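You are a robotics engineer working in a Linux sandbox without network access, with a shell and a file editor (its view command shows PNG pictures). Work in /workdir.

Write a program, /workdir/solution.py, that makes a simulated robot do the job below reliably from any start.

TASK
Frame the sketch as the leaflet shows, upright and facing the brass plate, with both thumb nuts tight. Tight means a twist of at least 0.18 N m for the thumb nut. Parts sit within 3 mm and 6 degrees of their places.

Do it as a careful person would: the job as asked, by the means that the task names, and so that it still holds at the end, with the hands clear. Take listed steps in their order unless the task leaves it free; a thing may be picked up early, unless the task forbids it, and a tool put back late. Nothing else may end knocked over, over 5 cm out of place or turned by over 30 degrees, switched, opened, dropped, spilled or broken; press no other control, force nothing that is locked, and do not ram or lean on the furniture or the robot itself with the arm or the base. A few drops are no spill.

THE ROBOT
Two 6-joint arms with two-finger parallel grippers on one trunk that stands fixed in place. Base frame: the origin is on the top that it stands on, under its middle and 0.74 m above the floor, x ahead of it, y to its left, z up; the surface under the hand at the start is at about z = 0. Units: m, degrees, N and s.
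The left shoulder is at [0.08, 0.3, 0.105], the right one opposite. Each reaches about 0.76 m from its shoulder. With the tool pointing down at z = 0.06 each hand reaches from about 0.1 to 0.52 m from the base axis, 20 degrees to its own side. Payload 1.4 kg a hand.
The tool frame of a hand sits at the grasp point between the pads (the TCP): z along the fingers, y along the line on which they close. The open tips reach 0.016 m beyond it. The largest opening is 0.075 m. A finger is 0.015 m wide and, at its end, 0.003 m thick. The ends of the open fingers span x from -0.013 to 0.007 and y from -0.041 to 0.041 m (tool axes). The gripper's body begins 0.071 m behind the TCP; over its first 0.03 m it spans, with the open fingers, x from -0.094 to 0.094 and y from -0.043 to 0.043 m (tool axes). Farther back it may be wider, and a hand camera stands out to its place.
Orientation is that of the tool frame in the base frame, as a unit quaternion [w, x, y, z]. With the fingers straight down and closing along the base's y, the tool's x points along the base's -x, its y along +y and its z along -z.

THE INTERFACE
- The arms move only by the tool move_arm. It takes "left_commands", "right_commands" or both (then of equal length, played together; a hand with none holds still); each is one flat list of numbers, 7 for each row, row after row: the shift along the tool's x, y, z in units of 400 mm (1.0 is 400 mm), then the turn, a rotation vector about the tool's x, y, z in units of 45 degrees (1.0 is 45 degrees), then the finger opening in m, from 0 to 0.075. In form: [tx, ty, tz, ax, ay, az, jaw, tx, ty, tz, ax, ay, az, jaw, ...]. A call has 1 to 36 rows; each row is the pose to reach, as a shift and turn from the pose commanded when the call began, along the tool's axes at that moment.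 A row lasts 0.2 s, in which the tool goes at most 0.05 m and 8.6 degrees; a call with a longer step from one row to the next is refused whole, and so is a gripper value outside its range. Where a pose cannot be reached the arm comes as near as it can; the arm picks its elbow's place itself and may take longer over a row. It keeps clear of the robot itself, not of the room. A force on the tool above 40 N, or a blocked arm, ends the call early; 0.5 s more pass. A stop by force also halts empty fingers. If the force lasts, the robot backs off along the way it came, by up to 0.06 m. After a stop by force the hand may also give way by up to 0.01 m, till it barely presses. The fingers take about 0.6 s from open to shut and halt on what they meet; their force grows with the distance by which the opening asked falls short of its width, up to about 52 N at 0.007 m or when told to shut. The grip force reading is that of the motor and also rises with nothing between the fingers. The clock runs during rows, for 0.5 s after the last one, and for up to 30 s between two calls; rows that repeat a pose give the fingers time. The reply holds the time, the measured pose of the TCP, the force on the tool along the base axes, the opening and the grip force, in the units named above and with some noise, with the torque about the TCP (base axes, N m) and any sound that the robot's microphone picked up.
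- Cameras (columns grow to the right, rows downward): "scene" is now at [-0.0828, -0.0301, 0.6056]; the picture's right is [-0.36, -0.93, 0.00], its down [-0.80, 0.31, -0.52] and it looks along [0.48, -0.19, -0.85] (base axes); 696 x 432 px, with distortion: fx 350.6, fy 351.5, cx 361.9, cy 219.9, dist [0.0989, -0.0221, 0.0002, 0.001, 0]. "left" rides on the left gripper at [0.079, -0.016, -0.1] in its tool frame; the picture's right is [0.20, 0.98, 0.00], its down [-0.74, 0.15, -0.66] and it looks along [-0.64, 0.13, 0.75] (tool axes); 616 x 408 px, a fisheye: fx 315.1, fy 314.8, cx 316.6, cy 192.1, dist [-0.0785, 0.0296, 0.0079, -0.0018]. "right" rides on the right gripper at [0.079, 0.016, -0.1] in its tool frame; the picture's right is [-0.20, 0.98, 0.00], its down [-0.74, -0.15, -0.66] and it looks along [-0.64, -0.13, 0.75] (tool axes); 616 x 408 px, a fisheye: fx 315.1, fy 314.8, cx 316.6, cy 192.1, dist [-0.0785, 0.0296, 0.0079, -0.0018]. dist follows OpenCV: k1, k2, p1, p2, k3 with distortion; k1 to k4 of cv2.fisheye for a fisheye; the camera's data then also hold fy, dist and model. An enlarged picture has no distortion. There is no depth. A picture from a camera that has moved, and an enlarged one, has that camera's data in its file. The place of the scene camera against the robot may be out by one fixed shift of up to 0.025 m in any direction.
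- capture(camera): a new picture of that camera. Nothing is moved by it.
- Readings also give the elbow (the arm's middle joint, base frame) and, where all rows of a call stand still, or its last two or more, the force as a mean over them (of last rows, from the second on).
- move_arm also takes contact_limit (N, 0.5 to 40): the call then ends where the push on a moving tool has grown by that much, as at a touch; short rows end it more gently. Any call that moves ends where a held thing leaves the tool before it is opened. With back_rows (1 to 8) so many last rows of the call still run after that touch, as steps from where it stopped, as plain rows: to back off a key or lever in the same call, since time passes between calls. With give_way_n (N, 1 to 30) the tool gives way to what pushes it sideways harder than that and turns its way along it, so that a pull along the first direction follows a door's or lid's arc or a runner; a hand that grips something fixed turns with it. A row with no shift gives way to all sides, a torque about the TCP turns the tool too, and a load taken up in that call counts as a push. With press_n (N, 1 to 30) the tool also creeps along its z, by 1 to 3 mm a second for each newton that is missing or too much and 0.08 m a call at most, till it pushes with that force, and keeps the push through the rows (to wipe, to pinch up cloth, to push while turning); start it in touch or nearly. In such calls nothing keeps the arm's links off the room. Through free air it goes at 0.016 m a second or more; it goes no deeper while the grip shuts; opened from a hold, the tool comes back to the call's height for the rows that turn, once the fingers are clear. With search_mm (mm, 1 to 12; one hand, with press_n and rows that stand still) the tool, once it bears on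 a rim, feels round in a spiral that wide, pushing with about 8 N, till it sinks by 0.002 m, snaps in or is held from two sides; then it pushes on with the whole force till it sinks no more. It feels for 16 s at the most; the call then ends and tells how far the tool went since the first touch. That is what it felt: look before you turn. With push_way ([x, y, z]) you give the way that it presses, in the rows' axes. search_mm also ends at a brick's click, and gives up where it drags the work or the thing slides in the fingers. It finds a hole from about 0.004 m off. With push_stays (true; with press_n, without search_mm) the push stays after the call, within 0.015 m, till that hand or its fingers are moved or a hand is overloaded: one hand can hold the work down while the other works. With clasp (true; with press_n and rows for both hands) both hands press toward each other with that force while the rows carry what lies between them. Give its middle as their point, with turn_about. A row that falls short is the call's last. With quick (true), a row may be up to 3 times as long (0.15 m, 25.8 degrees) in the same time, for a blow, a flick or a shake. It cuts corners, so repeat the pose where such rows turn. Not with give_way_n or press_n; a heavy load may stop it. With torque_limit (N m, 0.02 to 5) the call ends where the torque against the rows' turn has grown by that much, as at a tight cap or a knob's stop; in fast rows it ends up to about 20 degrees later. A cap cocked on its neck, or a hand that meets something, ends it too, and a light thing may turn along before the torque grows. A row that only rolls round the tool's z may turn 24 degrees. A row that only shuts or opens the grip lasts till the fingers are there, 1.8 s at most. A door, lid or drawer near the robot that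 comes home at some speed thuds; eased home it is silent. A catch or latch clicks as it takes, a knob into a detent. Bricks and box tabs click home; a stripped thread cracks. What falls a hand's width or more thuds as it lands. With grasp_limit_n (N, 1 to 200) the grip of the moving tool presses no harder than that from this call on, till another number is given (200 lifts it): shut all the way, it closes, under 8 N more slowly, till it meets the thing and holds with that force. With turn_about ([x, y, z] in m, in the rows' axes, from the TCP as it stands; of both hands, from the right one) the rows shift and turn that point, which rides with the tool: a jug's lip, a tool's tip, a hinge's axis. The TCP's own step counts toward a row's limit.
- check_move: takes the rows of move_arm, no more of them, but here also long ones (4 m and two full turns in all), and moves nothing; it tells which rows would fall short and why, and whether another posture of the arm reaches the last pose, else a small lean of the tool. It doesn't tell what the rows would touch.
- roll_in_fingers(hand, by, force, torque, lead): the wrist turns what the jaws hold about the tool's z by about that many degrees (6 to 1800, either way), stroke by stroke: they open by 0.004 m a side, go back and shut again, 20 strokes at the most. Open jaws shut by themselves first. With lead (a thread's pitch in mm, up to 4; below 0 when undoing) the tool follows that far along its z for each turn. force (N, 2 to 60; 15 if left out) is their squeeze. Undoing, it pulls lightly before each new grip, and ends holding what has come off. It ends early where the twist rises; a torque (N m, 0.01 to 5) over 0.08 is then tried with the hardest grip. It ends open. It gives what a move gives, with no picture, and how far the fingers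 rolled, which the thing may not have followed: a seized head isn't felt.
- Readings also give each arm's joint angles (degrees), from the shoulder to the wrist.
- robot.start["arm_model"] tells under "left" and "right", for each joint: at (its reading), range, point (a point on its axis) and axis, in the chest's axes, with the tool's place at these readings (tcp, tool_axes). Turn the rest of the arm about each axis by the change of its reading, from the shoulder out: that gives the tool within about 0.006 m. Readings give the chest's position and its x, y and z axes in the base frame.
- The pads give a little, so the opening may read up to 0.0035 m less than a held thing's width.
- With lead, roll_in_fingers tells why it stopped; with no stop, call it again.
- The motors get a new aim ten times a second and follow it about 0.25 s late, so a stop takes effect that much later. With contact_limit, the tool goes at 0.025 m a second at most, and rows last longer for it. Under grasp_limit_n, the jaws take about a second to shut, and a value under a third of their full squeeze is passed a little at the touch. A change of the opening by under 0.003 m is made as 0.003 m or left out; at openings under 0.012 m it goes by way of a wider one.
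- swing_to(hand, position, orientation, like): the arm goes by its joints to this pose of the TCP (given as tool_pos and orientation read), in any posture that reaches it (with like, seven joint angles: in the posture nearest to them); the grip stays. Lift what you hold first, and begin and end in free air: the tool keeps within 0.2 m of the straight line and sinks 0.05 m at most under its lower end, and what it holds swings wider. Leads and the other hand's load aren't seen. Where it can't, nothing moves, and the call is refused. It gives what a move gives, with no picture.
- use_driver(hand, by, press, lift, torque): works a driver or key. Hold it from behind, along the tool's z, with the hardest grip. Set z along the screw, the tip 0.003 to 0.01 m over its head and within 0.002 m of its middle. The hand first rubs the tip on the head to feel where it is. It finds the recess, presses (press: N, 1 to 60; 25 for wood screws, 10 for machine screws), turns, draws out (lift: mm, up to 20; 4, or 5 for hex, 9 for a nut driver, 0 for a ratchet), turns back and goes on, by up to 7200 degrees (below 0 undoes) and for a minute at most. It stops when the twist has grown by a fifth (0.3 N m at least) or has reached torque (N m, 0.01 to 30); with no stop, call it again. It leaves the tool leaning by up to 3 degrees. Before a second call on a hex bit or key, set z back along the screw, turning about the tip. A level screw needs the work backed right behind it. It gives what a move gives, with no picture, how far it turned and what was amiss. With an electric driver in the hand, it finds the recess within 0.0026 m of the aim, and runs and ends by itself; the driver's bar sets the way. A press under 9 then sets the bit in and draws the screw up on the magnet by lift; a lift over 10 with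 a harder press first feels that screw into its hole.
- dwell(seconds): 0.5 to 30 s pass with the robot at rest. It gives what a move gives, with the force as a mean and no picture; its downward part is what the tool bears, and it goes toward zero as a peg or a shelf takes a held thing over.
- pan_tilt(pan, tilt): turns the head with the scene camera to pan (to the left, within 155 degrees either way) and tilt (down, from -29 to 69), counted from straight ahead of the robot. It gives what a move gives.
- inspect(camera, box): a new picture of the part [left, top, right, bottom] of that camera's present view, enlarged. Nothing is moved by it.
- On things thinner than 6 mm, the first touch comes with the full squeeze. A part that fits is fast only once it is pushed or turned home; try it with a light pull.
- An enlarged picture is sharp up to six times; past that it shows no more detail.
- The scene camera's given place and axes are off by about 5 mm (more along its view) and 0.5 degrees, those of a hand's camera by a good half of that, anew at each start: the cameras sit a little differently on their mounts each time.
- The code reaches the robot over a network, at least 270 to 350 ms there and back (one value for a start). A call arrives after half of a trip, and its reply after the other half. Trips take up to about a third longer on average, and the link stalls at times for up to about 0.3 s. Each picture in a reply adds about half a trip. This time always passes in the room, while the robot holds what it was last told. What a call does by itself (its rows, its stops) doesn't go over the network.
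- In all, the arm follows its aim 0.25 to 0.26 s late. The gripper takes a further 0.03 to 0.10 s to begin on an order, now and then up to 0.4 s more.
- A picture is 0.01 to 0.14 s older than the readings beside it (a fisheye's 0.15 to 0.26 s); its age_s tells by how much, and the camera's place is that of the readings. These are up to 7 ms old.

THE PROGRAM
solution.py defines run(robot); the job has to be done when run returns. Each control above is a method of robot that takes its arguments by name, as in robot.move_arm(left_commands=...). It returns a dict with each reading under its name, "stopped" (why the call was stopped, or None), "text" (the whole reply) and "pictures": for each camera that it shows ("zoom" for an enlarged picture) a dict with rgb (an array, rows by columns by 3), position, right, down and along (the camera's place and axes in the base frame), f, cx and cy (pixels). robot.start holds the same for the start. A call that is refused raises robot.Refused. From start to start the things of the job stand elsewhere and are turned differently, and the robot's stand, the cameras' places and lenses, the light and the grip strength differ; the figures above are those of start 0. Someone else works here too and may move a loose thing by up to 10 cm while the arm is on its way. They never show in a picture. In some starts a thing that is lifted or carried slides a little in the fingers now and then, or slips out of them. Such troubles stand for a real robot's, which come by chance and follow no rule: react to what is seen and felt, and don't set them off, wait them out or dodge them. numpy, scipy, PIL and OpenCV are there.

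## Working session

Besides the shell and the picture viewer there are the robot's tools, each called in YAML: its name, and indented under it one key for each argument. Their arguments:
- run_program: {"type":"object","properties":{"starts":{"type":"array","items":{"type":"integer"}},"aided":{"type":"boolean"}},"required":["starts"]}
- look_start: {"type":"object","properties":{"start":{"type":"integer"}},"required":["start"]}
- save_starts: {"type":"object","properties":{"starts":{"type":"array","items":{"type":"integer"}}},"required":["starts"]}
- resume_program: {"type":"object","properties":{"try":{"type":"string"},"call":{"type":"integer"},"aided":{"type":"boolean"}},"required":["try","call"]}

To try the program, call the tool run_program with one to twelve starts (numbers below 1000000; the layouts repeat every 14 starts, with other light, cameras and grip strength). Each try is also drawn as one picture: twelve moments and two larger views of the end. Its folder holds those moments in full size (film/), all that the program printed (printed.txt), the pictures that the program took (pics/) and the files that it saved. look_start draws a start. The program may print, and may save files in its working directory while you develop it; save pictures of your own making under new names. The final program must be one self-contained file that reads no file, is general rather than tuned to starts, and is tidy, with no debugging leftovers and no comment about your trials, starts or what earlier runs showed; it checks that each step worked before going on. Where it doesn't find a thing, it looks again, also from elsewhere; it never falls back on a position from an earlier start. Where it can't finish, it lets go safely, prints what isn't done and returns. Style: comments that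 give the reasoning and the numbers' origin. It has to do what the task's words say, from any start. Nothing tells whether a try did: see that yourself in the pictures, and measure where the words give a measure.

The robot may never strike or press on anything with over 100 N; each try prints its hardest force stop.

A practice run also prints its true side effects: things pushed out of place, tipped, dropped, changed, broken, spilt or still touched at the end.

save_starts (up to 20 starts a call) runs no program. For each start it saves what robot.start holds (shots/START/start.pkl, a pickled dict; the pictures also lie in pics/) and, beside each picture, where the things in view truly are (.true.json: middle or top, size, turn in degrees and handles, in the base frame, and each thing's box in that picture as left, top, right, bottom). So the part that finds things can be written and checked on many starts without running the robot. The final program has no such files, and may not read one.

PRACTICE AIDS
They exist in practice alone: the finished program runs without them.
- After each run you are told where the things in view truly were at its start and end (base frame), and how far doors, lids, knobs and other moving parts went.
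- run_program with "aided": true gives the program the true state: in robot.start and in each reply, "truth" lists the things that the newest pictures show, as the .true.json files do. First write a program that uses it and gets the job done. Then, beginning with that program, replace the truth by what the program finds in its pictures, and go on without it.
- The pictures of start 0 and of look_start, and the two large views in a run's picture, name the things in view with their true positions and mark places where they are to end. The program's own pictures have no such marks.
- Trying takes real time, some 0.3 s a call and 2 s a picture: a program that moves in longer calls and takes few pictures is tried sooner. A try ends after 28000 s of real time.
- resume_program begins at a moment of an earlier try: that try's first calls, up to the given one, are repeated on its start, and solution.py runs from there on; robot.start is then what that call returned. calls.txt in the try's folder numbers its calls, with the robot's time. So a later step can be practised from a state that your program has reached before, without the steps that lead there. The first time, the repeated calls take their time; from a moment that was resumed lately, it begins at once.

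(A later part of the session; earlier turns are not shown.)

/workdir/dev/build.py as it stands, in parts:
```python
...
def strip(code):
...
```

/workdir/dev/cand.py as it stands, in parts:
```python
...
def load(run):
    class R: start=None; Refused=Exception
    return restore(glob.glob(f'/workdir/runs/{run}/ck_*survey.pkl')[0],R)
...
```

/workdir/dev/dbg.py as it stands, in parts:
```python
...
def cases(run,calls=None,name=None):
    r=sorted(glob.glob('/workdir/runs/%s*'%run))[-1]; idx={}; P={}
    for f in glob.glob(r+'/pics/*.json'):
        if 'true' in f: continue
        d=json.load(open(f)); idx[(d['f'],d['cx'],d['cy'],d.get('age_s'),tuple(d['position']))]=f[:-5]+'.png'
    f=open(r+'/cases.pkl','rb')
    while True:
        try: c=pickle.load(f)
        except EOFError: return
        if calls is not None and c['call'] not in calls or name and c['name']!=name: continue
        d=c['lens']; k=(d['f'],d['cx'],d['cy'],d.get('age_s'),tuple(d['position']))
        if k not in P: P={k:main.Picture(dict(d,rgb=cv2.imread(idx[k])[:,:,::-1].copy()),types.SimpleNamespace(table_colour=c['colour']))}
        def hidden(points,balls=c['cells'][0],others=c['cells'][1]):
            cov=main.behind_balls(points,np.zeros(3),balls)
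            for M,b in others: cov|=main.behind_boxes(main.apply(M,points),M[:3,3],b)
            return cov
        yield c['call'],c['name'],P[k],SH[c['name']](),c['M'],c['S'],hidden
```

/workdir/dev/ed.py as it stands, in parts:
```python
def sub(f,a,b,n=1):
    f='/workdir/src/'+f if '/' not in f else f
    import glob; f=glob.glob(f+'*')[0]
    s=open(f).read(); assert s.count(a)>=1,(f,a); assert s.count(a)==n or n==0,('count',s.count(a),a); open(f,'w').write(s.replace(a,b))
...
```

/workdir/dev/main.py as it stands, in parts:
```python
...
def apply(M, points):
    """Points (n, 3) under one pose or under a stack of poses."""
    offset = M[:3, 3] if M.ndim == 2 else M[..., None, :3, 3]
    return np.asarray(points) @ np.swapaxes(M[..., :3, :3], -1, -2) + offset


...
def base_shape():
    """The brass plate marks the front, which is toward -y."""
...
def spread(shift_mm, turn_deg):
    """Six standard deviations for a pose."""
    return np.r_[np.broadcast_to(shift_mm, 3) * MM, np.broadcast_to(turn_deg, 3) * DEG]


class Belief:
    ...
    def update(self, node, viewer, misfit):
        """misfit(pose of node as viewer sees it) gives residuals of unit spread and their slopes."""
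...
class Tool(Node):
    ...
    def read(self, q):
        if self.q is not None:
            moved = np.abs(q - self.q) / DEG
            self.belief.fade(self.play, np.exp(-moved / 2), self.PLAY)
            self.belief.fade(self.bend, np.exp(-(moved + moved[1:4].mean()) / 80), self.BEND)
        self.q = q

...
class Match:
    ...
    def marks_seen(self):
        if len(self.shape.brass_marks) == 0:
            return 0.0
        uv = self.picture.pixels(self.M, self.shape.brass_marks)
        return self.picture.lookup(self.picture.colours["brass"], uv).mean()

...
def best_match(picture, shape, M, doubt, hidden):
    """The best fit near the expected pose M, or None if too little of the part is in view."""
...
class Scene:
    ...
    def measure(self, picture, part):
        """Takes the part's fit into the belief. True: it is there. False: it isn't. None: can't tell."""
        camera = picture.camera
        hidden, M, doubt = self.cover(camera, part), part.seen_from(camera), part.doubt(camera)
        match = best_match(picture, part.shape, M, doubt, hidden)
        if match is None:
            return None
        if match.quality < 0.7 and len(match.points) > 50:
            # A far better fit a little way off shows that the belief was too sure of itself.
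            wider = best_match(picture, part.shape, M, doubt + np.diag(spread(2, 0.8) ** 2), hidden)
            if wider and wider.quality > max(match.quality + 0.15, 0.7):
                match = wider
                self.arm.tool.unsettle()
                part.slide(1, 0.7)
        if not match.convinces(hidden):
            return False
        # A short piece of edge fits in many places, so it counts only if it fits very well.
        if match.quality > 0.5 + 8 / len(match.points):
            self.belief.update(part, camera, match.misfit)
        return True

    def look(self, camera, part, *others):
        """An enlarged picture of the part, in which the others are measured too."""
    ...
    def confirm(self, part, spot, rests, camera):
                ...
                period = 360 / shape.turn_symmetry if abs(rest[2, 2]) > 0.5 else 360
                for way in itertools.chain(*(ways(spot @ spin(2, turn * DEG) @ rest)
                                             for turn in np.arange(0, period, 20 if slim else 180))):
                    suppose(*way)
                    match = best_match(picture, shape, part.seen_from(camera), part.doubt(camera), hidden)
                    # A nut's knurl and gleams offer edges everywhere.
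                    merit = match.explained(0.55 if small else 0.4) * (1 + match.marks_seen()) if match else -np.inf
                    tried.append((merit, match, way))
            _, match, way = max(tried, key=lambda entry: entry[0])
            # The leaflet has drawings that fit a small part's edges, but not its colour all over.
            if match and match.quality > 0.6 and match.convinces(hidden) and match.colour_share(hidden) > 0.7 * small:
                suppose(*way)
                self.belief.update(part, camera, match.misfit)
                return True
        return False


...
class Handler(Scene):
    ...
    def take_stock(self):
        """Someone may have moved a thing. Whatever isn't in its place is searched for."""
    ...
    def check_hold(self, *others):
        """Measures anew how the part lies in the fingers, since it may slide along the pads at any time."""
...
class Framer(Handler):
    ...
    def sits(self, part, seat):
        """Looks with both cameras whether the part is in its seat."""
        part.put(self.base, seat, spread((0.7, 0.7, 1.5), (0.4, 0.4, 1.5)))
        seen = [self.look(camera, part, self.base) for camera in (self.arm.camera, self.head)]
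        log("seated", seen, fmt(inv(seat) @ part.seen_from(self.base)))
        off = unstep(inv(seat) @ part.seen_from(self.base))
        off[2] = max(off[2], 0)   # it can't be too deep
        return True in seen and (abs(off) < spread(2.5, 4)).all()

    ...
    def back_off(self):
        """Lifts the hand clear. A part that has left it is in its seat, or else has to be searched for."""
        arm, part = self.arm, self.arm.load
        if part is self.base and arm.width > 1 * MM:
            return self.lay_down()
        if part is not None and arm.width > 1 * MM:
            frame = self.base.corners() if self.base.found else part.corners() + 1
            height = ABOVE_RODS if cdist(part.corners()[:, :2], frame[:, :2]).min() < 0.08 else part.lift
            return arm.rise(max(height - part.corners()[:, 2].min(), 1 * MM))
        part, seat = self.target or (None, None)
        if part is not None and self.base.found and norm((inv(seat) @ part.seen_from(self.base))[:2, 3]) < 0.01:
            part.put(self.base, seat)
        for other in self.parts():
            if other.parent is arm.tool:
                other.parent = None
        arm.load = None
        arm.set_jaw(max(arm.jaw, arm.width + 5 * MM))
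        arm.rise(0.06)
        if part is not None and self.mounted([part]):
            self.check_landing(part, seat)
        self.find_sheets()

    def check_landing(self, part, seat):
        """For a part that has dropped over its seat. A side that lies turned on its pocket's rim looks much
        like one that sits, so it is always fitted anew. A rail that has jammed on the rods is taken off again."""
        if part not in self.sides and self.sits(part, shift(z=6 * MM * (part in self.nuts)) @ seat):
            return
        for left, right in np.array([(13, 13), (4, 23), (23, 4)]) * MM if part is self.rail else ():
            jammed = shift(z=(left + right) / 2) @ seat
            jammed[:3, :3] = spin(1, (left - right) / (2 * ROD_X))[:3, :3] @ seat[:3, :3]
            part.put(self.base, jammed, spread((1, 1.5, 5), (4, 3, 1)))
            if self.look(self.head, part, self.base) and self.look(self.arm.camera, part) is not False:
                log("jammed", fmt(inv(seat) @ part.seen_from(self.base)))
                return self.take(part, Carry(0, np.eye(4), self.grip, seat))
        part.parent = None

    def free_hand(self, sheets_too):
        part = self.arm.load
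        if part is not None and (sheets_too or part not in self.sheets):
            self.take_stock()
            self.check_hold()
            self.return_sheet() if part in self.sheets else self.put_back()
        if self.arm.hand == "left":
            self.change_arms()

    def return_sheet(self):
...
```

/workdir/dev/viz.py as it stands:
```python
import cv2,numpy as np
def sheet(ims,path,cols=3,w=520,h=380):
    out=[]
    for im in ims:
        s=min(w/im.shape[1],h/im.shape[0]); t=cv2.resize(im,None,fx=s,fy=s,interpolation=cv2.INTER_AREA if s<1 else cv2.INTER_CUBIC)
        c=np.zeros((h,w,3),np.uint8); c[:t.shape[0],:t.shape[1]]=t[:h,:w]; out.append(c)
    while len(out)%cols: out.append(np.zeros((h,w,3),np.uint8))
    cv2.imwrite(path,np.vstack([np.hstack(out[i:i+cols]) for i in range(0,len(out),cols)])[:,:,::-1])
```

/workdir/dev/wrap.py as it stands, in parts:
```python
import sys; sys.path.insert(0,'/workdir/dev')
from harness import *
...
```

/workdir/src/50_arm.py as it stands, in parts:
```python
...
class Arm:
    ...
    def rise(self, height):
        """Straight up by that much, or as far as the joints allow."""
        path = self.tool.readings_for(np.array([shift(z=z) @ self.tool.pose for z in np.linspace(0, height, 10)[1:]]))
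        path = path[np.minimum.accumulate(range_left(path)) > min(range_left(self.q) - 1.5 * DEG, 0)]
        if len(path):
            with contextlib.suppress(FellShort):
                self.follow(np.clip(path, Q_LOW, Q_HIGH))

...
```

```bash
cd /workdir && tail -8 dev/dbg.py; cat > dev/plate.py <<'E'
import sys,glob,re,os; sys.path.insert(0,'/workdir/dev')
import main; from main import *; from dbg import *
sh=main.base_shape()
for r in sorted(glob.glob('/workdir/runs/0[6-8]*/cases.pkl')):
    run=r.split('/')[-2]; L=open(r.replace('cases.pkl','log.txt')).read()
    calls=[int(m[1]) for m in re.finditer(r'\[(\d+) \d+s\]\s+confirm \w+ base True',L)]
    if not calls: continue
    try:
        res={}
        for c in cases(run,set(calls),'base'):
            call,pic,M,S,h=c[0]['call'],c[1],c[0]['M'],c[0]['S'],c[2]
            if S[0,0]<(4e-3)**2 and S[1,1]<(4e-3)**2: continue
            m=best_match(pic,sh,M,S,h)
            if m: res.setdefault(call,[]).append('%.2f/%.2f(q%.2f)'%(m.marks_seen(),1-h(apply(m.M,sh.brass_marks)).mean(),m.quality))
        print(run,res,flush=True)
    except Exception as e: print(run,'ERR',repr(e)[:80])
E
sed -n 30,40p dev/dbg.py
```

```text
        if calls is not None and c['call'] not in calls or name and c['name']!=name: continue
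        d=c['lens']; k=(d['f'],d['cx'],d['cy'],d.get('age_s'),tuple(d['position']))
        if k not in P: P={k:main.Picture(dict(d,rgb=cv2.imread(idx[k])[:,:,::-1].copy()),types.SimpleNamespace(table_colour=c['colour']))}
        def hidden(points,balls=c['cells'][0],others=c['cells'][1]):
            cov=main.behind_balls(points,np.zeros(3),balls)
            for M,b in others: cov|=main.behind_boxes(main.apply(M,points),M[:3,3],b)
            return cov
        yield c['call'],c['name'],P[k],SH[c['name']](),c['M'],c['S'],hidden
            return cov
        yield c['call'],c['name'],P[k],SH[c['name']](),c['M'],c['S'],hidden
```

```bash
cd /workdir && python - <<'E'
s=open('dev/plate.py').read()
s=s.replace("call,pic,M,S,h=c[0]['call'],c[1],c[0]['M'],c[0]['S'],c[2]","call,_,pic,_,M,S,h=c")
open('dev/plate.py','w').write(s)
E
time timeout 550 python dev/plate.py > /tmp/plate.txt; wc -l /tmp/plate.txt; python - <<'E'
import re,ast
vals=[]
for l in open('/tmp/plate.txt'):
    run,rest=l.split(' ',1)
    if rest.startswith('ERR'): print(l.strip()); continue
    for call,v in ast.literal_eval(rest).items():
        x=[tuple(map(float,re.findall(r'[\d.]+',a))) for a in v]
        hi=max(x); lo=min(x); vals.append((hi[0],lo[0],run,call,v))
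vals.sort()
for v in vals[:22]: print(v)
print(len(vals),'max wrong',sorted(v[1] for v in vals if len(v[4])>1)[-5:])
E
```

```text
81 /tmp/plate.txt
(0.0, 0.0, '076_start233', 6, ['0.00/0.00(q0.89)', '0.00/0.08(q0.84)'])
(0.0, 0.0, '076_start240', 312, ['0.00/1.00(q0.73)', '0.00/0.00(q0.83)'])
(0.0, 0.0, '076_start240', 341, ['0.00/1.00(q0.71)', '0.00/0.00(q0.83)'])
(0.0, 0.0, '080_start233', 6, ['0.00/0.00(q0.89)', '0.00/0.08(q0.84)'])
(0.0, 0.0, '080_start247', 6, ['0.00/0.00(q0.89)', '0.00/0.08(q0.88)'])
(0.08, 0.0, '069_start205', 6, ['0.00/0.00(q0.91)', '0.08/0.08(q0.90)'])
(0.14, 0.0, '067_start177', 6, ['0.00/0.00(q0.92)', '0.14/0.00(q0.92)'])
(0.23, 0.0, '066_start163', 6, ['0.00/0.00(q0.92)', '0.23/0.00(q0.92)'])
(0.26, 0.0, '076_start235', 7, ['0.00/0.31(q0.85)', '0.26/0.00(q0.91)'])
(0.31, 0.0, '080_start235', 7, ['0.00/0.31(q0.85)', '0.31/0.00(q0.92)'])
(0.44, 0.0, '080_start240', 725, ['0.00/1.00(q0.70)', '0.00/1.00(q0.38)', '0.44/1.00(q0.73)', '0.33/1.00(q0.48)', '0.32/1.00(q0.49)'])
(0.57, 0.0, '069_start208', 64, ['0.00/1.00(q0.71)', '0.57/1.00(q0.80)'])
(0.68, 0.0, '066_start167', 6, ['0.00/1.00(q0.80)', '0.68/1.00(q0.90)'])
(0.73, 0.0, '069_start208', 226, ['0.00/0.92(q0.34)', '0.00/1.00(q0.33)', '0.73/1.00(q0.64)', '0.68/1.00(q0.43)'])
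(0.78, 0.0, '076_start232', 54, ['0.00/1.00(q0.83)', '0.78/1.00(q0.93)'])
(0.8, 0.0, '067_start182', 17, ['0.00/1.00(q0.82)', '0.80/1.00(q0.92)'])
(0.81, 0.0, '072_start208', 6, ['0.00/1.00(q0.82)', '0.81/1.00(q0.91)'])
(0.82, 0.0, '066_start169', 17, ['0.00/1.00(q0.81)', '0.82/1.00(q0.90)'])
(0.82, 0.0, '069_start208', 6, ['0.00/1.00(q0.82)', '0.82/1.00(q0.91)'])
(0.82, 0.0, '073_start222', 6, ['0.00/1.00(q0.83)', '0.82/1.00(q0.92)'])
(0.83, 0.0, '069_start203', 6, ['0.83/1.00(q0.87)', '0.00/1.00(q0.74)'])
(0.83, 0.0, '072_start213', 17, ['0.00/1.00(q0.84)', '0.83/1.00(q0.93)'])
90 max wrong [0.0, 0.0, 0.0, 0.0, 0.0]
real	1m5.990s
user	1m27.622s
sys	0m2.054s
```

```bash
cd /workdir && cat dev/ed.py; for n in 238 240 231; do echo "=== $n"; awk '/INJECT.*(top rail)/{f=1} f' runs/080_start$n/log.txt | grep -v "   see\|WIDER\|settled\|watched" | cut -c1-190 | head -32; done
```

```text
def sub(f,a,b,n=1):
    f='/workdir/src/'+f if '/' not in f else f
    import glob; f=glob.glob(f+'*')[0]
    s=open(f).read(); assert s.count(a)>=1,(f,a); assert s.count(a)==n or n==0,('count',s.count(a),a); open(f,'w').write(s.replace(a,b))
def cut(f,a,b,new):
    """replace from start of a up to (not incl.) b; b=None -> end"""
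    import glob; f=glob.glob('/workdir/src/'+f+'*')[0]
    s=open(f).read(); i=s.index(a); k=len(s) if b is None else s.index(b,i+1); open(f,'w').write(s[:i]+new+s[k:])
=== 238
[589 953s] INJECT jam top rail [  0.1   1.9 143.2] [-0.2 -5.   1.2]
[591 955s] TROUBLE injected drop
[598 972s] move_arm | stopped in row 17 (right hand): the force on the tool passed its limit [0.2963, -0.3743, 0.1225] | right joints allow a turn about the tool's z of: [90.0, -160.0] ; sto
[598 972s] TROUBLE stopped in row 17 (right hand): the force on the tool passed its limit at 41 N (the readings are from after the stop); the commanded pose is now the measured one
[605 984s]   confirm scene base False [  80. -304.    0.] [  0.   0. 108.] rests 1 
[611 1009s] move_arm | stopped in row 28 (right hand): the force on the tool passed its limit [0.2846, -0.3502, 0.1194] | right joints allow a turn about the tool's z of: [90.0, -170.0] ; st
[611 1009s] TROUBLE stopped in row 28 (right hand): the force on the tool passed its limit at 42 N (the readings are from after the stop); the commanded pose is now the measured one
[617 1018s]   confirm scene base False [  64. -304.    0.] [ 0.  0. 90.] rests 1 e-45/q0.34/s2/c0.84 e-45/q0.34/s1/c0.91
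[618 1019s]   confirm scene base False [ 252. -488.    0.] [ 0.  0. 72.] rests 1 e-63/q0.30/s10/c0.48 e-197/q0.21/s9/c0.47
[622 1034s] move_arm | stopped in row 9 (right hand): the force on the tool passed its limit  [0.2703, -0.3651, 0.1198] | right joints allow a turn about the tool's z of: [110.0, -140.0] ; s
[622 1034s] TROUBLE stopped in row 9 (right hand): the force on the tool passed its limit at 45 N (the readings are from after the stop); the commanded pose is now the measured one
[628 1042s]   confirm scene base False [  64. -304.    0.] [ 0.  0. 90.] rests 1 e-53/q0.33/s2/c0.87 e-60/q0.32/s2/c0.92
[629 1044s] TROUBLE there is no place for the top rail
[635 1053s]   confirm scene base False [  64. -304.    0.] [ 0.  0. 90.] rests 1 e-42/q0.34/s2/c0.86 e-46/q0.34/s1/c0.92
[639 1068s] move_arm | stopped in row 7 (right hand): the force on the tool passed its limit  [0.2632, -0.3634, 0.1221] | right joints allow a turn about the tool's z of: [120.0, -130.0] ; s
[639 1068s] TROUBLE stopped in row 7 (right hand): the force on the tool passed its limit at 44 N (the readings are from after the stop); the commanded pose is now the measured one
[644 1075s]   confirm scene base False [  80. -304.    0.] [  0.   0. 108.] rests 1 
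[651 1102s] move_arm | stopped in row 28 (right hand): the force on the tool passed its limit [0.2828, -0.3285, 0.1135] | right joints allow a turn about the tool's z of: [90.0, -150.0] ; st
[651 1102s] TROUBLE stopped in row 28 (right hand): the force on the tool passed its limit at 42 N (the readings are from after the stop); the commanded pose is now the measured one
[656 1109s]   confirm scene base False [  80. -304.    0.] [  0.   0. 108.] rests 1 
[656 1109s]   confirm scene base False [ 272. -484.    0.] [ 0.  0. 90.] rests 1 
[658 1114s] TROUBLE there is no place for the top rail
[663 1122s]   confirm scene base False [  80. -304.    0.] [  0.   0. 108.] rests 1 
[663 1122s]   confirm scene base False [ 272. -480.    0.] [ 0.  0. 90.] rests 1 
[664 1124s] TROUBLE there is no place for the top rail
[669 1132s]   confirm scene base False [  80. -304.    0.] [  0.   0. 108.] rests 1 
[669 1132s]   confirm scene base False [ 272. -476.    0.] [ 0.  0. 90.] rests 1 
[670 1135s] TROUBLE there is no place for the top rail
[676 1144s]   confirm scene base False [  68. -304.    0.] [ 0.  0. 90.] rests 1 e-61/q0.32/s1/c0.87 e-62/q0.32/s1/c0.92
[676 1144s]   confirm scene base False [ 272. -480.    0.] [ 0.  0. 90.] rests 1 
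[677 1146s] TROUBLE there is no place for the top rail
[682 1155s]   confirm scene base False [  80. -304.    0.] [  0.   0. 108.] rests 1 
=== 240
[681 1084s] INJECT jam top rail [ -0.2   1.3 141.5] [   8.6    0.2 -178.5]
[683 1085s] TROUBLE injected drop
[693 1109s] on spot [-1.   2.   1.4] [0.2 0.1 0.1]
[708 1126s]   confirm scene base False [ 288. -224.    0.] [0. 0. 6.] rests 1 e72/q0.47/s1/c0.88 e22/q0.42/s2/c0.76
[718 1136s]   confirm scene base False [  48. -320.    0.] [ 0.  0. 90.] rests 1 e-15/q0.39/s2/c0.61 e-44/q0.36/s2/c0.76
[720 1138s]   confirm scene base False [  48. -320.    0.] [ 0.  0. 90.] rests 1 e-29/q0.37/s3/c0.65 e-63/q0.35/s2/c0.76
[721 1140s]   confirm scene rack True [ 404. -100.    0.] [ 0.  0. 90.] rests 1 e1260/q0.95/s2/c1.00
[721 1140s]   confirm scene thumb nut False [ 332. -268.    0.] [ 0.  0. 45.] rests 3 
[722 1143s]   confirm scene base False [  48. -320.    0.] [ 0.  0. 90.] rests 1 e-37/q0.37/s3/c0.60 e-57/q0.35/s3/c0.83
[723 1144s]   confirm scene base False [ 132. -240.    0.] [ 0.  0. 12.] rests 1 e-61/q0.34/s14/c0.59 e-199/q0.23/s9/c0.59
[723 1144s]   confirm scene base False [ 284. -224.    0.] [0. 0. 0.] rests 1 
[725 1148s]   confirm right base True [ 284. -224.    0.] [0. 0. 0.] rests 1 e493/q0.73/s12/c0.34 e418/q0.70/s9/c0.54 e191/q0.48/s4/c0.36 e183/q0.49/s15/c0.35
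[725 1148s]   confirm scene thumb nut False [ 332. -268.    0.] [ 0.  0. 45.] rests 3 
[727 1156s]   confirm right thumb nut True [ 332. -268.    0.] [ 0.  0. 45.] rests 3 e340/q0.88/s0/c0.75 e-83/q0.47/s1/c0.88 e-86/q0.47/s0/c0.91 e-103/q0.48/s1/c0.78
[727 1157s] asked top rail 0 0 0.9186819980993801
[727 1158s] plan inf [-40.    0.   20.1] [  -0. -160.   -0.] (np.float64(23.037366243536244), '[ 0.   0.  19.8] [  0. 170.   0.]', '[ 299.7 -421.3    0. ] [  0.   0. -24.]')
[727 1158s] TROUBLE the top rail can't be taken so that it fits
[733 1165s] asked top rail 0 0 0.917250365894799
[733 1166s] plan inf [-40.    0.   20.1] [  -0. -160.   -0.] (np.float64(23.513640046231103), '[ 0.   0.  20.1] [  0. 160.   0.]', '[ 299.6 -421.3    0. ] [  0.   0. -24.]')
[733 1166s] TROUBLE the top rail can't be taken so that it fits
[738 1170s] asked top rail 0 0 0.9177130923727872
[738 1171s] plan inf [-40.    0.   20.1] [  -0. -160.   -0.] (np.float64(23.96863676028884), '[-20.    0.   19.8] [-179.3    0.    15.7]', '[ 299.6 -421.3    0. ] [  0.   0. 156.]')
[738 1171s] TROUBLE the top rail can't be taken so that it fits
[743 1175s] asked top rail 0 0 0.9187255366029876
[743 1176s] plan inf [-40.    0.   20.1] [  -0. -160.   -0.] (np.float64(23.548205273439173), '[ 0.   0.  20.1] [  0. 160.   0.]', '[ 299.6 -421.3    0. ] [  0.   0. -24.]')
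[743 1176s] TROUBLE the top rail can't be taken so that it fits
[748 1181s] asked top rail 0 0 0.9195638778117575
[748 1182s] plan inf [-40.    0.   20.1] [  -0. -160.   -0.] (np.float64(23.300252941257007), '[ 0.   0.  20.1] [  0. 160.   0.]', '[ 299.6 -421.3    0. ] [  0.   0. -24.]')
[748 1182s] TROUBLE the top rail can't be taken so that it fits
[753 1186s] asked top rail 0 0 0.9206214077751493
[753 1187s] plan inf [-40.    0.   20.1] [  -0. -160.   -0.] (np.float64(23.857038939518173), '[ 0.  0. 19.] [  0. 180.   0.]', '[ 299.6 -421.3    0. ] [  0.   0. -24.]')
[753 1187s] TROUBLE the top rail can't be taken so that it fits
=== 231
[606 978s] INJECT hover 1 top rail [  0.3   2.6 156.1] [-0.7 -0.7  0.7]
[608 980s] TROUBLE injected drop
[612 984s] seated [True, False] [0. 0. 0.] [0. 0. 0.]
[615 986s] CHECKPOINT s7
[615 986s] DONE
```

```bash
cd /workdir && for n in 238 240 231; do echo "=== $n"; awk '/INJECT.*(top rail)/{f=1} f' runs/080_start$n/log.txt | cut -c1-150 | head -16; done; python - <<'E'
import cv2,glob,numpy as np
ims=[]
for n,c0 in ((238,589),(240,681),(231,606)):
    fs=[f for f in sorted(glob.glob('runs/080_start%d/ov/*.jpg'%n)) if int(f.split('/')[-1][:4])>c0][:4]
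    row=[cv2.resize(cv2.imread(f),(460,300)) for f in fs]
    for f,r in zip(fs,row): cv2.putText(r,f.split('/')[-1],(5,15),0,.5,(0,255,255))
    ims.append(np.hstack(row+[row[0]*0]*(4-len(row))))
cv2.imwrite('/tmp/a.png',np.vstack(ims))
E
```

```text
=== 238
[589 953s] INJECT jam top rail [  0.1   1.9 143.2] [-0.2 -5.   1.2]
[591 955s] TROUBLE injected drop
[593 958s]    WIDER scene base ['q0.19 n235', 'q0.21 n222']
[593 958s]    see scene base False n222 q0.21 s9 c0.68 [-0.7  3.8  1.6] [-0.3 -1.   1.3]
[594 960s]    see scene base True n222 q0.72 s8 c0.62 [5.3 8.6 0. ] [-0.   0.  10.2]
[595 961s]    see scene thumb nut True n126 q0.82 s0 c1.00 [ 0. -0. -0.] [-0.  -0.  -0.4]
[596 962s]    see right top rail True n230 q0.79 s24 c0.96 [ -2.2   0.1 -10.8] [-0.1 -2.7  0. ]
[598 972s] move_arm | stopped in row 17 (right hand): the force on the tool passed its limit [0.2963, -0.3743, 0.1225] | right joints allow a turn abo
[598 972s] TROUBLE stopped in row 17 (right hand): the force on the tool passed its limit at 41 N (the readings are from after the stop); the commande
[600 976s]    WIDER scene base ['q0.02 n245', 'q0.03 n240']
[600 976s]    see scene base False n240 q0.03 s0 c0.00 [-0.5  1.   0.4] [-0.1  0.2 -0.2]
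[601 978s]    WIDER scene base ['q0.03 n237', 'q0.03 n236']
[601 978s]    see scene base False n236 q0.03 s0 c0.00 [ 0.6  0.6 -0.1] [-0.   0.3 -1.2]
[602 979s]    WIDER scene rack ['q0.28 n429', 'q0.91 n457']
[602 979s]    see scene rack True n457 q0.91 s22 c1.00 [2.9 7.3 1.8] [-0.2 -0.3  1.8]
[603 981s]    see scene thumb nut True n136 q0.83 s0 c1.00 [ 0. -0. -0.] [ 0.  -0.  -0.2]
=== 240
[681 1084s] INJECT jam top rail [ -0.2   1.3 141.5] [   8.6    0.2 -178.5]
[683 1085s] TROUBLE injected drop
[685 1089s]    WIDER scene base ['q0.16 n273', 'q0.18 n270']
[685 1089s]    see scene base False n270 q0.18 s2 c0.57 [2.4 0.3 1. ] [0.1 0.5 0.4]
[686 1090s]    see scene base True n237 q0.73 s10 c0.62 [-9.7  8.   0. ] [-0.  -0.   9.1]
[687 1092s]    see scene thumb nut True n147 q0.86 s0 c1.00 [-0. -0. -0.] [ 0.  -0.  -0.1]
[688 1093s]    see scene thumb nut True n127 q0.94 s0 c1.00 [ 0.  0. -0.] [ 0.  -0.  -0.1]
[689 1094s]    see right top rail True n268 q0.86 s14 c0.90 [-1.1 -0.  -7.8] [ 0.   1.8 -0.3]
[692 1106s]    see right top rail True n270 q0.78 s4 c1.00 [0.5 0.1 1.1] [0.1 2.2 0.2]
[693 1109s] on spot [-1.   2.   1.4] [0.2 0.1 0.1]
[696 1112s]    see right top rail True n370 q0.92 s0 c1.00 [ 1.1 -0.8  0.1] [0.  0.  0.3]
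[697 1113s]    WIDER scene base ['q0.02 n263', 'q0.03 n245']
[697 1113s]    see scene base False n245 q0.03 s1 c0.00 [-0.2  0.7  0.6] [-0.4 -0.1  0.3]
[698 1114s]    WIDER scene base ['q0.04 n245', 'q0.03 n253']
[698 1114s]    see scene base False n253 q0.03 s0 c0.00 [ 2.   2.  -0.2] [0.2 0.1 0.5]
[699 1116s]    WIDER scene rack ['q0.17 n569', 'q0.17 n568']
=== 231
[606 978s] INJECT hover 1 top rail [  0.3   2.6 156.1] [-0.7 -0.7  0.7]
[608 980s] TROUBLE injected drop
[611 982s]    see right base True n12 q0.96 s0 c1.00 [-0.3 -0.3  0.2] [-0.   0.1  0. ]
[611 982s]    WIDER right top rail ['q0.46 n257', 'q0.50 n259']
[611 982s]    see right top rail True n259 q0.50 s10 c1.00 [-2.   4.7  4.3] [0.7 0.2 3.5]
[612 983s]    see scene base True n155 q0.87 s0 c0.64 [0. 0. 0.] [ 0. -0.  0.]
[612 984s]    WIDER scene top rail ['q0.42 n393', 'q0.39 n392']
[612 984s]    see scene top rail False n392 q0.39 s9 c1.00 [-0.9  5.   4.5] [-0.1 -0.5  0.2]
[612 984s] seated [True, False] [0. 0. 0.] [0. 0. 0.]
[613 985s]    see scene base True n285 q0.90 s0 c0.65 [0. 0. 0.] [ 0. -0. -0.]
[614 985s]    see scene rack True n190 q0.85 s2 c1.00 [0. 0. 0.] [ 0. -0.  0.]
[615 986s]    WIDER scene thumb nut ['q0.52 n141', 'q0.54 n142']
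[615 986s]    see scene thumb nut True n142 q0.54 s0 c0.78 [-0.1  0.2  0.1] [ 0.2 -0.   0.3]
[615 986s] CHECKPOINT s7
[615 986s] DONE
```

View /tmp/a.png

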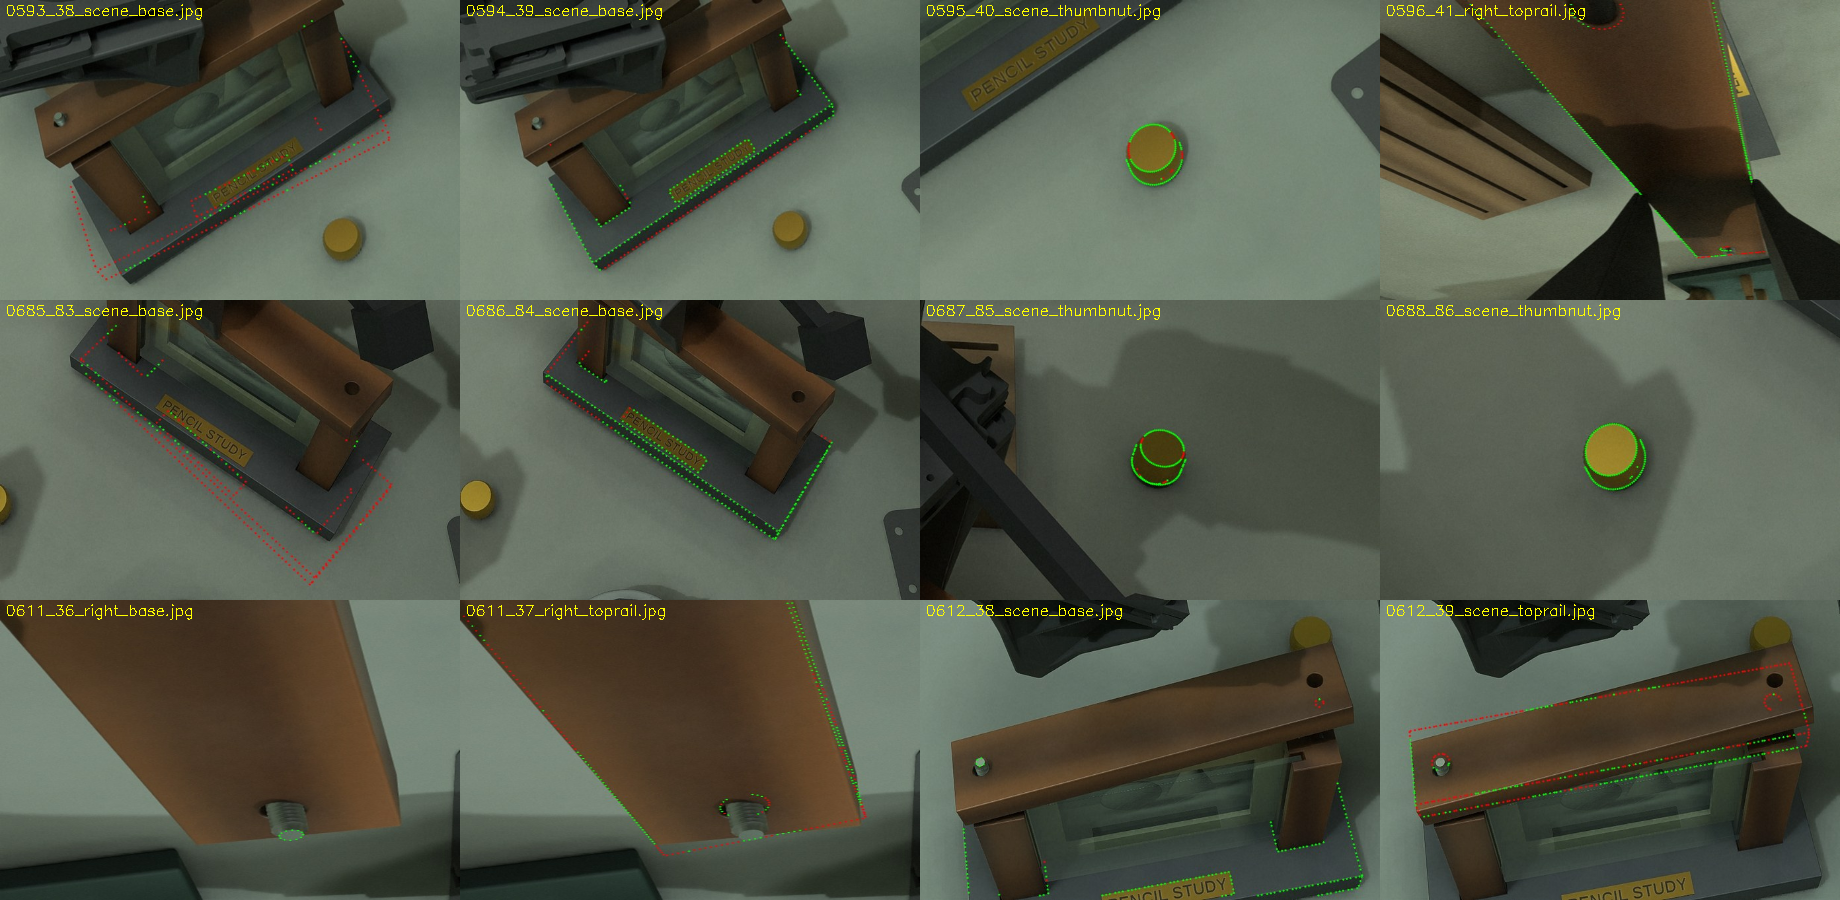

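```bash
cd /workdir && python - <<'E'
import glob,re,collections
rows=collections.defaultdict(list)
for f in sorted(glob.glob('runs/0[6-8]*/log.txt')):
    if int(f.split('/')[1][:3])<66: continue
    L=open(f).read().split('\n')
    for i,l in enumerate(L):
        if ' seated [' in l:
            call=int(l[1:].split()[0]); seen={}
            for p in L[max(0,i-8):i]:
                m=re.match(r'\[(\d+) \d+s\]\s+see (\w+) (.+?) (True|False) n(\d+) q([\d.]+) s(\d+)',p)
                if m and m[3]!='base' and int(m[1])>=call-1: seen[m[2]]=(m[3],m[4],int(m[5]),float(m[6]))
            if seen:
                name=list(seen.values())[0][0]
                rows[name].append((max(v[3] for v in seen.values()),min(v[3] for v in seen.values()),f.split('/')[1],call,{k:v[1:] for k,v in seen.items()},l.split('seated')[1]))
for k,v in rows.items():
    v.sort(key=lambda r:r[:2]); print(k,len(v),'with False',sum('False' in r[5] for r in v))
    for r in v[:6]: print('   ',r[2:])
E
```

```text
side 168 with False 7
    ('076_start237', 228, {'scene': ('False', 345, 0.23)}, ' [None, False] [ 0. -0.  0.] [0. 0. 0.]')
    ('076_start241', 172, {'right': ('False', 323, 0.45), 'scene': ('False', 346, 0.32)}, ' [False, False] [0. 0. 0.] [ 0. -0. -0.]')
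    ('076_start235', 252, {'right': ('True', 410, 0.48), 'scene': ('False', 346, 0.37)}, ' [True, False] [-0. -0.  0.] [ 0.  0. -0.]')
    ('076_start234', 84, {'right': ('False', 122, 0.45), 'scene': ('False', 342, 0.48)}, ' [False, False] [-0. -0.  0.] [0. 0. 0.]')
    ('076_start235', 314, {'scene': ('False', 242, 0.51)}, ' [None, False] [0. 0. 0.] [0. 0. 0.]')
    ('076_start240', 157, {'right': ('True', 559, 0.49), 'scene': ('False', 229, 0.52)}, ' [True, False] [0. 0. 0.] [-0.  0. -0.]')
sketch 75 with False 1
    ('076_start240', 283, {'right': ('True', 85, 0.75), 'scene': ('False', 213, 0.67)}, ' [True, False] [-0.  -1.5 -0.1] [ 0.3 -0.  -0.8]')
    ('073_start227', 217, {'right': ('True', 223, 0.85), 'scene': ('True', 256, 0.84)}, ' [True, True] [ 0.3  0.3 -1.2] [ 0.1 -0.2 -0.3]')
    ('072_start213', 203, {'right': ('True', 202, 0.84), 'scene': ('True', 292, 0.87)}, ' [True, True] [ 0.2  0.4 -0.1] [0.  0.1 0.1]')
    ('080_start237', 317, {'right': ('True', 134, 0.89), 'scene': ('True', 282, 0.89)}, ' [True, True] [-0.  -0.1  0. ] [ 0.  -0.1 -0.2]')
    ('069_start209', 183, {'right': ('True', 224, 0.9), 'scene': ('True', 316, 0.79)}, ' [True, True] [0.3 0.1 0.1] [ 0.1  0.1 -0.3]')
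    ('072_start214', 271, {'right': ('True', 200, 0.86), 'scene': ('True', 286, 0.9)}, ' [True, True] [-0.3  0.6 -0. ] [ 0.  -0.2 -0.1]')
mount 74 with False 1
    ('076_start238', 580, {'right': ('True', 180, 0.86), 'scene': ('False', 277, 0.8)}, ' [True, False] [ 0.1  0.6 -0.4] [-0.2  0.   0.2]')
    ('069_start203', 303, {'right': ('True', 281, 0.83), 'scene': ('True', 306, 0.86)}, ' [True, True] [ 0.4 -0.1 -0.3] [ 0.2 -0.  -0. ]')
    ('066_start161', 323, {'right': ('True', 298, 0.86), 'scene': ('True', 337, 0.86)}, ' [True, True] [0.3 0.2 0.3] [ 0.3  0.  -0.1]')
    ('076_start231', 469, {'right': ('True', 288, 0.8), 'scene': ('True', 310, 0.87)}, ' [True, True] [ 0.5  0.6 -0.3] [-0.1  0.3  0.3]')
    ('069_start205', 329, {'right': ('True', 351, 0.84), 'scene': ('True', 336, 0.87)}, ' [True, True] [-0.   0.7 -0.4] [ 0.2  0.  -0. ]')
    ('072_start217', 290, {'right': ('True', 354, 0.86), 'scene': ('True', 342, 0.87)}, ' [True, True] [-0.3  0.3 -0. ] [0.2 0.  0. ]')
pane 76 with False 0
    ('072_start212', 364, {'right': ('True', 290, 0.85), 'scene': ('True', 88, 0.77)}, ' [True, True] [ 0.4 -0.2 -0.3] [0.  0.4 0.1]')
    ('076_start232', 314, {'right': ('True', 286, 0.85), 'scene': ('True', 228, 0.87)}, ' [True, True] [-0.7 -0.2 -0.1] [ 0.1 -0.3  0. ]')
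    ('068_start195', 247, {'right': ('True', 284, 0.88), 'scene': ('True', 296, 0.78)}, ' [True, True] [-0.1  0.4  0.3] [0.1 0.2 0. ]')
    ('073_start226', 380, {'right': ('True', 256, 0.89), 'scene': ('True', 126, 0.74)}, ' [True, True] [ 0.5 -0.1 -0.1] [0.1 0.4 0.3]')
    ('080_start245', 601, {'right': ('True', 236, 0.89), 'scene': ('True', 276, 0.75)}, ' [True, True] [0.  0.  0.1] [ 0.2  0.  -0. ]')
    ('067_start179', 422, {'right': ('True', 189, 0.89), 'scene': ('True', 274, 0.79)}, ' [True, True] [0.3 0.3 0.3] [ 0.3 -0.1 -0.1]')
top rail 71 with False 4
    ('080_start243', 557, {'right': ('False', 302, 0.39), 'scene': ('False', 397, 0.21)}, ' [False, False] [0. 0. 0.] [0. 0. 0.]')
    ('080_start231', 612, {'right': ('True', 259, 0.5), 'scene': ('False', 392, 0.39)}, ' [True, False] [0. 0. 0.] [0. 0. 0.]')
    ('080_start235', 773, {'right': ('False', 337, 0.5), 'scene': ('False', 390, 0.39)}, ' [False, False] [-0.  0.  0.] [0. 0. 0.]')
    ('076_start231', 612, {'right': ('False', 355, 0.51), 'scene': ('False', 393, 0.59)}, ' [False, False] [0. 0. 0.] [-0. -0. -0.]')
    ('076_start238', 727, {'right': ('True', 271, 0.78), 'scene': ('True', 394, 0.78)}, ' [True, True] [-0.4  0.4  2.2] [ 0.   0.8 -0.2]')
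    ('080_start235', 832, {'right': ('True', 318, 0.8), 'scene': ('True', 348, 0.85)}, ' [True, True] [-0.7 -0.1  0.2] [ 0.2 -0.1 -0.3]')
thumb nut 118 with False 0
    ('069_start210', 825, {'right': ('True', 154, 0.83), 'scene': ('True', 55, 0.84)}, ' [True, True] [0.1 0.2 0.5] [-0.  -0.1 -0.1]')
    ('067_start177', 719, {'right': ('True', 153, 0.81), 'scene': ('True', 33, 0.85)}, ' [True, True] [-0.1 -0.1  0.3] [-0.  -0.3 -0. ]')
    ('072_start213', 712, {'right': ('True', 152, 0.85)}, ' [True, None] [ 0.  -0.2  0.6] [ 0.  -0.1 -0. ]')
    ('067_start176', 731, {'right': ('True', 154, 0.86)}, ' [True, None] [-0.2  0.3  0.2] [ 0.1  0.  -0. ]')
    ('069_start209', 674, {'right': ('True', 150, 0.85), 'scene': ('True', 144, 0.87)}, ' [True, True] [0.  0.3 0.2] [ 0.   0.  -0.1]')
    ('066_start162', 764, {'right': ('True', 155, 0.87)}, ' [True, None] [-0.   0.   0.2] [ 0.1 -0.   0.2]')
```

```bash
cd /workdir && cp -r src dev/src_bak_ctx7 && python - <<'E'
import sys; sys.path.insert(0,'dev')
from ed import *
sub('60','''            _, match, way = max(tried, key=lambda entry: entry[0])
''','''            _, match, way = max(tried, key=lambda entry: entry[0])
            # Nothing but the brass plate tells the base's front from its back, and the arm may be hiding it.
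            if match and part is self.base and match.marks_seen() < 0.2:
                return False
''')
sub('60','''"""Takes the part's fit into the belief. True: it is there. False: it isn't. None: can't tell."""''',
 '''"""Takes the part's fit into the belief, and returns its quality. False: it isn't there. None: can't tell."""''')
sub('60','''            self.belief.update(part, camera, match.misfit)
        return True

    def look''','''            self.belief.update(part, camera, match.misfit)
        return match.quality

    def look''')
sub('90','''        return True in seen and (abs(off) < spread(2.5, 4)).all()''',
'''        # About half of the edges still fit a part that sits askew.
        return max(quality or 0 for quality in seen) > 0.65 and (abs(off) < spread(2.5, 4)).all()''')
sub('90','''        if part is not None and arm.width > 1 * MM:
            frame = self.base.corners() if self.base.found else part.corners() + 1
            height = ABOVE_RODS if cdist(part.corners()[:, :2], frame[:, :2]).min() < 0.08 else part.lift
            return arm.rise(max(height - part.corners()[:, 2].min(), 1 * MM))
''','''        if part is not None and arm.width > 1 * MM:
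            self.lift_clear()
            self.check_hold()   # it may hang lower than was thought
            return self.lift_clear()
''')
sub('90','''    def check_landing(self''','''    def lift_clear(self):
        """Raises the held part from the table or, near the frame, above the rods."""
        corners = self.arm.load.corners()
        near = self.base.found and cdist(corners[:, :2], self.base.corners()[:, :2]).min() < 0.08
        self.arm.rise(max((ABOVE_RODS if near else self.arm.load.lift) - corners[:, 2].min(), 1 * MM))

    def check_landing(self''')
sub('90','''            self.take_stock()
            self.check_hold()
            self.return_sheet()''','''            self.take_stock()
            self.return_sheet()''')
E
grep -n "True in\|is True\|== True" src/*; grep -n "def rise" -A22 src/50_arm.py; awk '/INJECT hover/{f=1} f' runs/080_start247/log.txt | grep -v "   see\|WIDER\|settled\|watched" | cut -c1-190 | head -40
```

```text
248:    def rise(self, height):
249-        """Straight up by that much, or as far as the joints allow."""
250-        path = self.tool.readings_for(np.array([shift(z=z) @ self.tool.pose for z in np.linspace(0, height, 10)[1:]]))
251-        path = path[np.minimum.accumulate(range_left(path)) > min(range_left(self.q) - 1.5 * DEG, 0)]
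252-        if len(path):
253-            with contextlib.suppress(FellShort):
254-                self.follow(np.clip(path, Q_LOW, Q_HIGH))
255-
256-    def set_jaw(self, width):
257-        self.jaw = min(width, OPEN)
258-        self.play([self.wanted] * 4)
[320 715s] INJECT hover 3 side [ 74.4  -0.3 145.1] [-0.9 -0.5 -0.3]
[322 716s] TROUBLE injected drop
[344 741s]   confirm scene side True [ 232. -136.    0.] [ 0.  0. 60.] rests 3 e481/q0.89/s1/c1.00 e466/q0.89/s0/c1.00 e373/q0.87/s2/c1.00 e372/q0.87/s2/c1.00
[344 741s] asked side 0 0 inf
[344 741s] asked side 0 0 inf
[344 741s] asked side 0 0 inf
[344 741s] asked side 0 0 inf
[344 741s] asked side 0 0 inf
[352 744s] asked side 8 2 1.761033927143898
[360 746s] asked side 8 2 1.761033927143898
[368 749s] asked side 8 2 1.761033927143898
[376 751s] asked side 8 2 1.761033927143898
[381 756s] asked side 0 0 inf
[381 761s] TROUBLE the side is out of reach
[390 768s] asked side 0 0 inf
[390 768s] asked side 0 0 inf
[390 768s] asked side 0 0 inf
[390 768s] asked side 0 0 inf
[390 768s] asked side 0 0 inf
[398 770s] asked side 8 2 1.7603552224891161
[406 772s] asked side 8 2 1.7603552224891161
[414 774s] asked side 8 2 1.7603552224891161
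[422 776s] asked side 8 2 1.7603552224891161
[425 780s] asked side 0 0 inf
[425 787s] TROUBLE the side is out of reach
[434 795s] asked side 0 0 inf
[434 795s] asked side 0 0 inf
[434 795s] asked side 0 0 inf
[434 795s] asked side 0 0 inf
[434 795s] asked side 0 0 inf
[442 797s] asked side 8 2 1.7601778958261307
[450 800s] asked side 8 2 1.7601778958261307
[458 802s] asked side 8 2 1.7601778958261307
[466 804s] asked side 8 2 1.7601778958261307
[469 808s] asked side 0 0 inf
[469 814s] TROUBLE the side is out of reach
[478 822s] asked side 0 0 inf
[478 822s] asked side 0 0 inf
[478 822s] asked side 0 0 inf
[478 822s] asked side 0 0 inf
```

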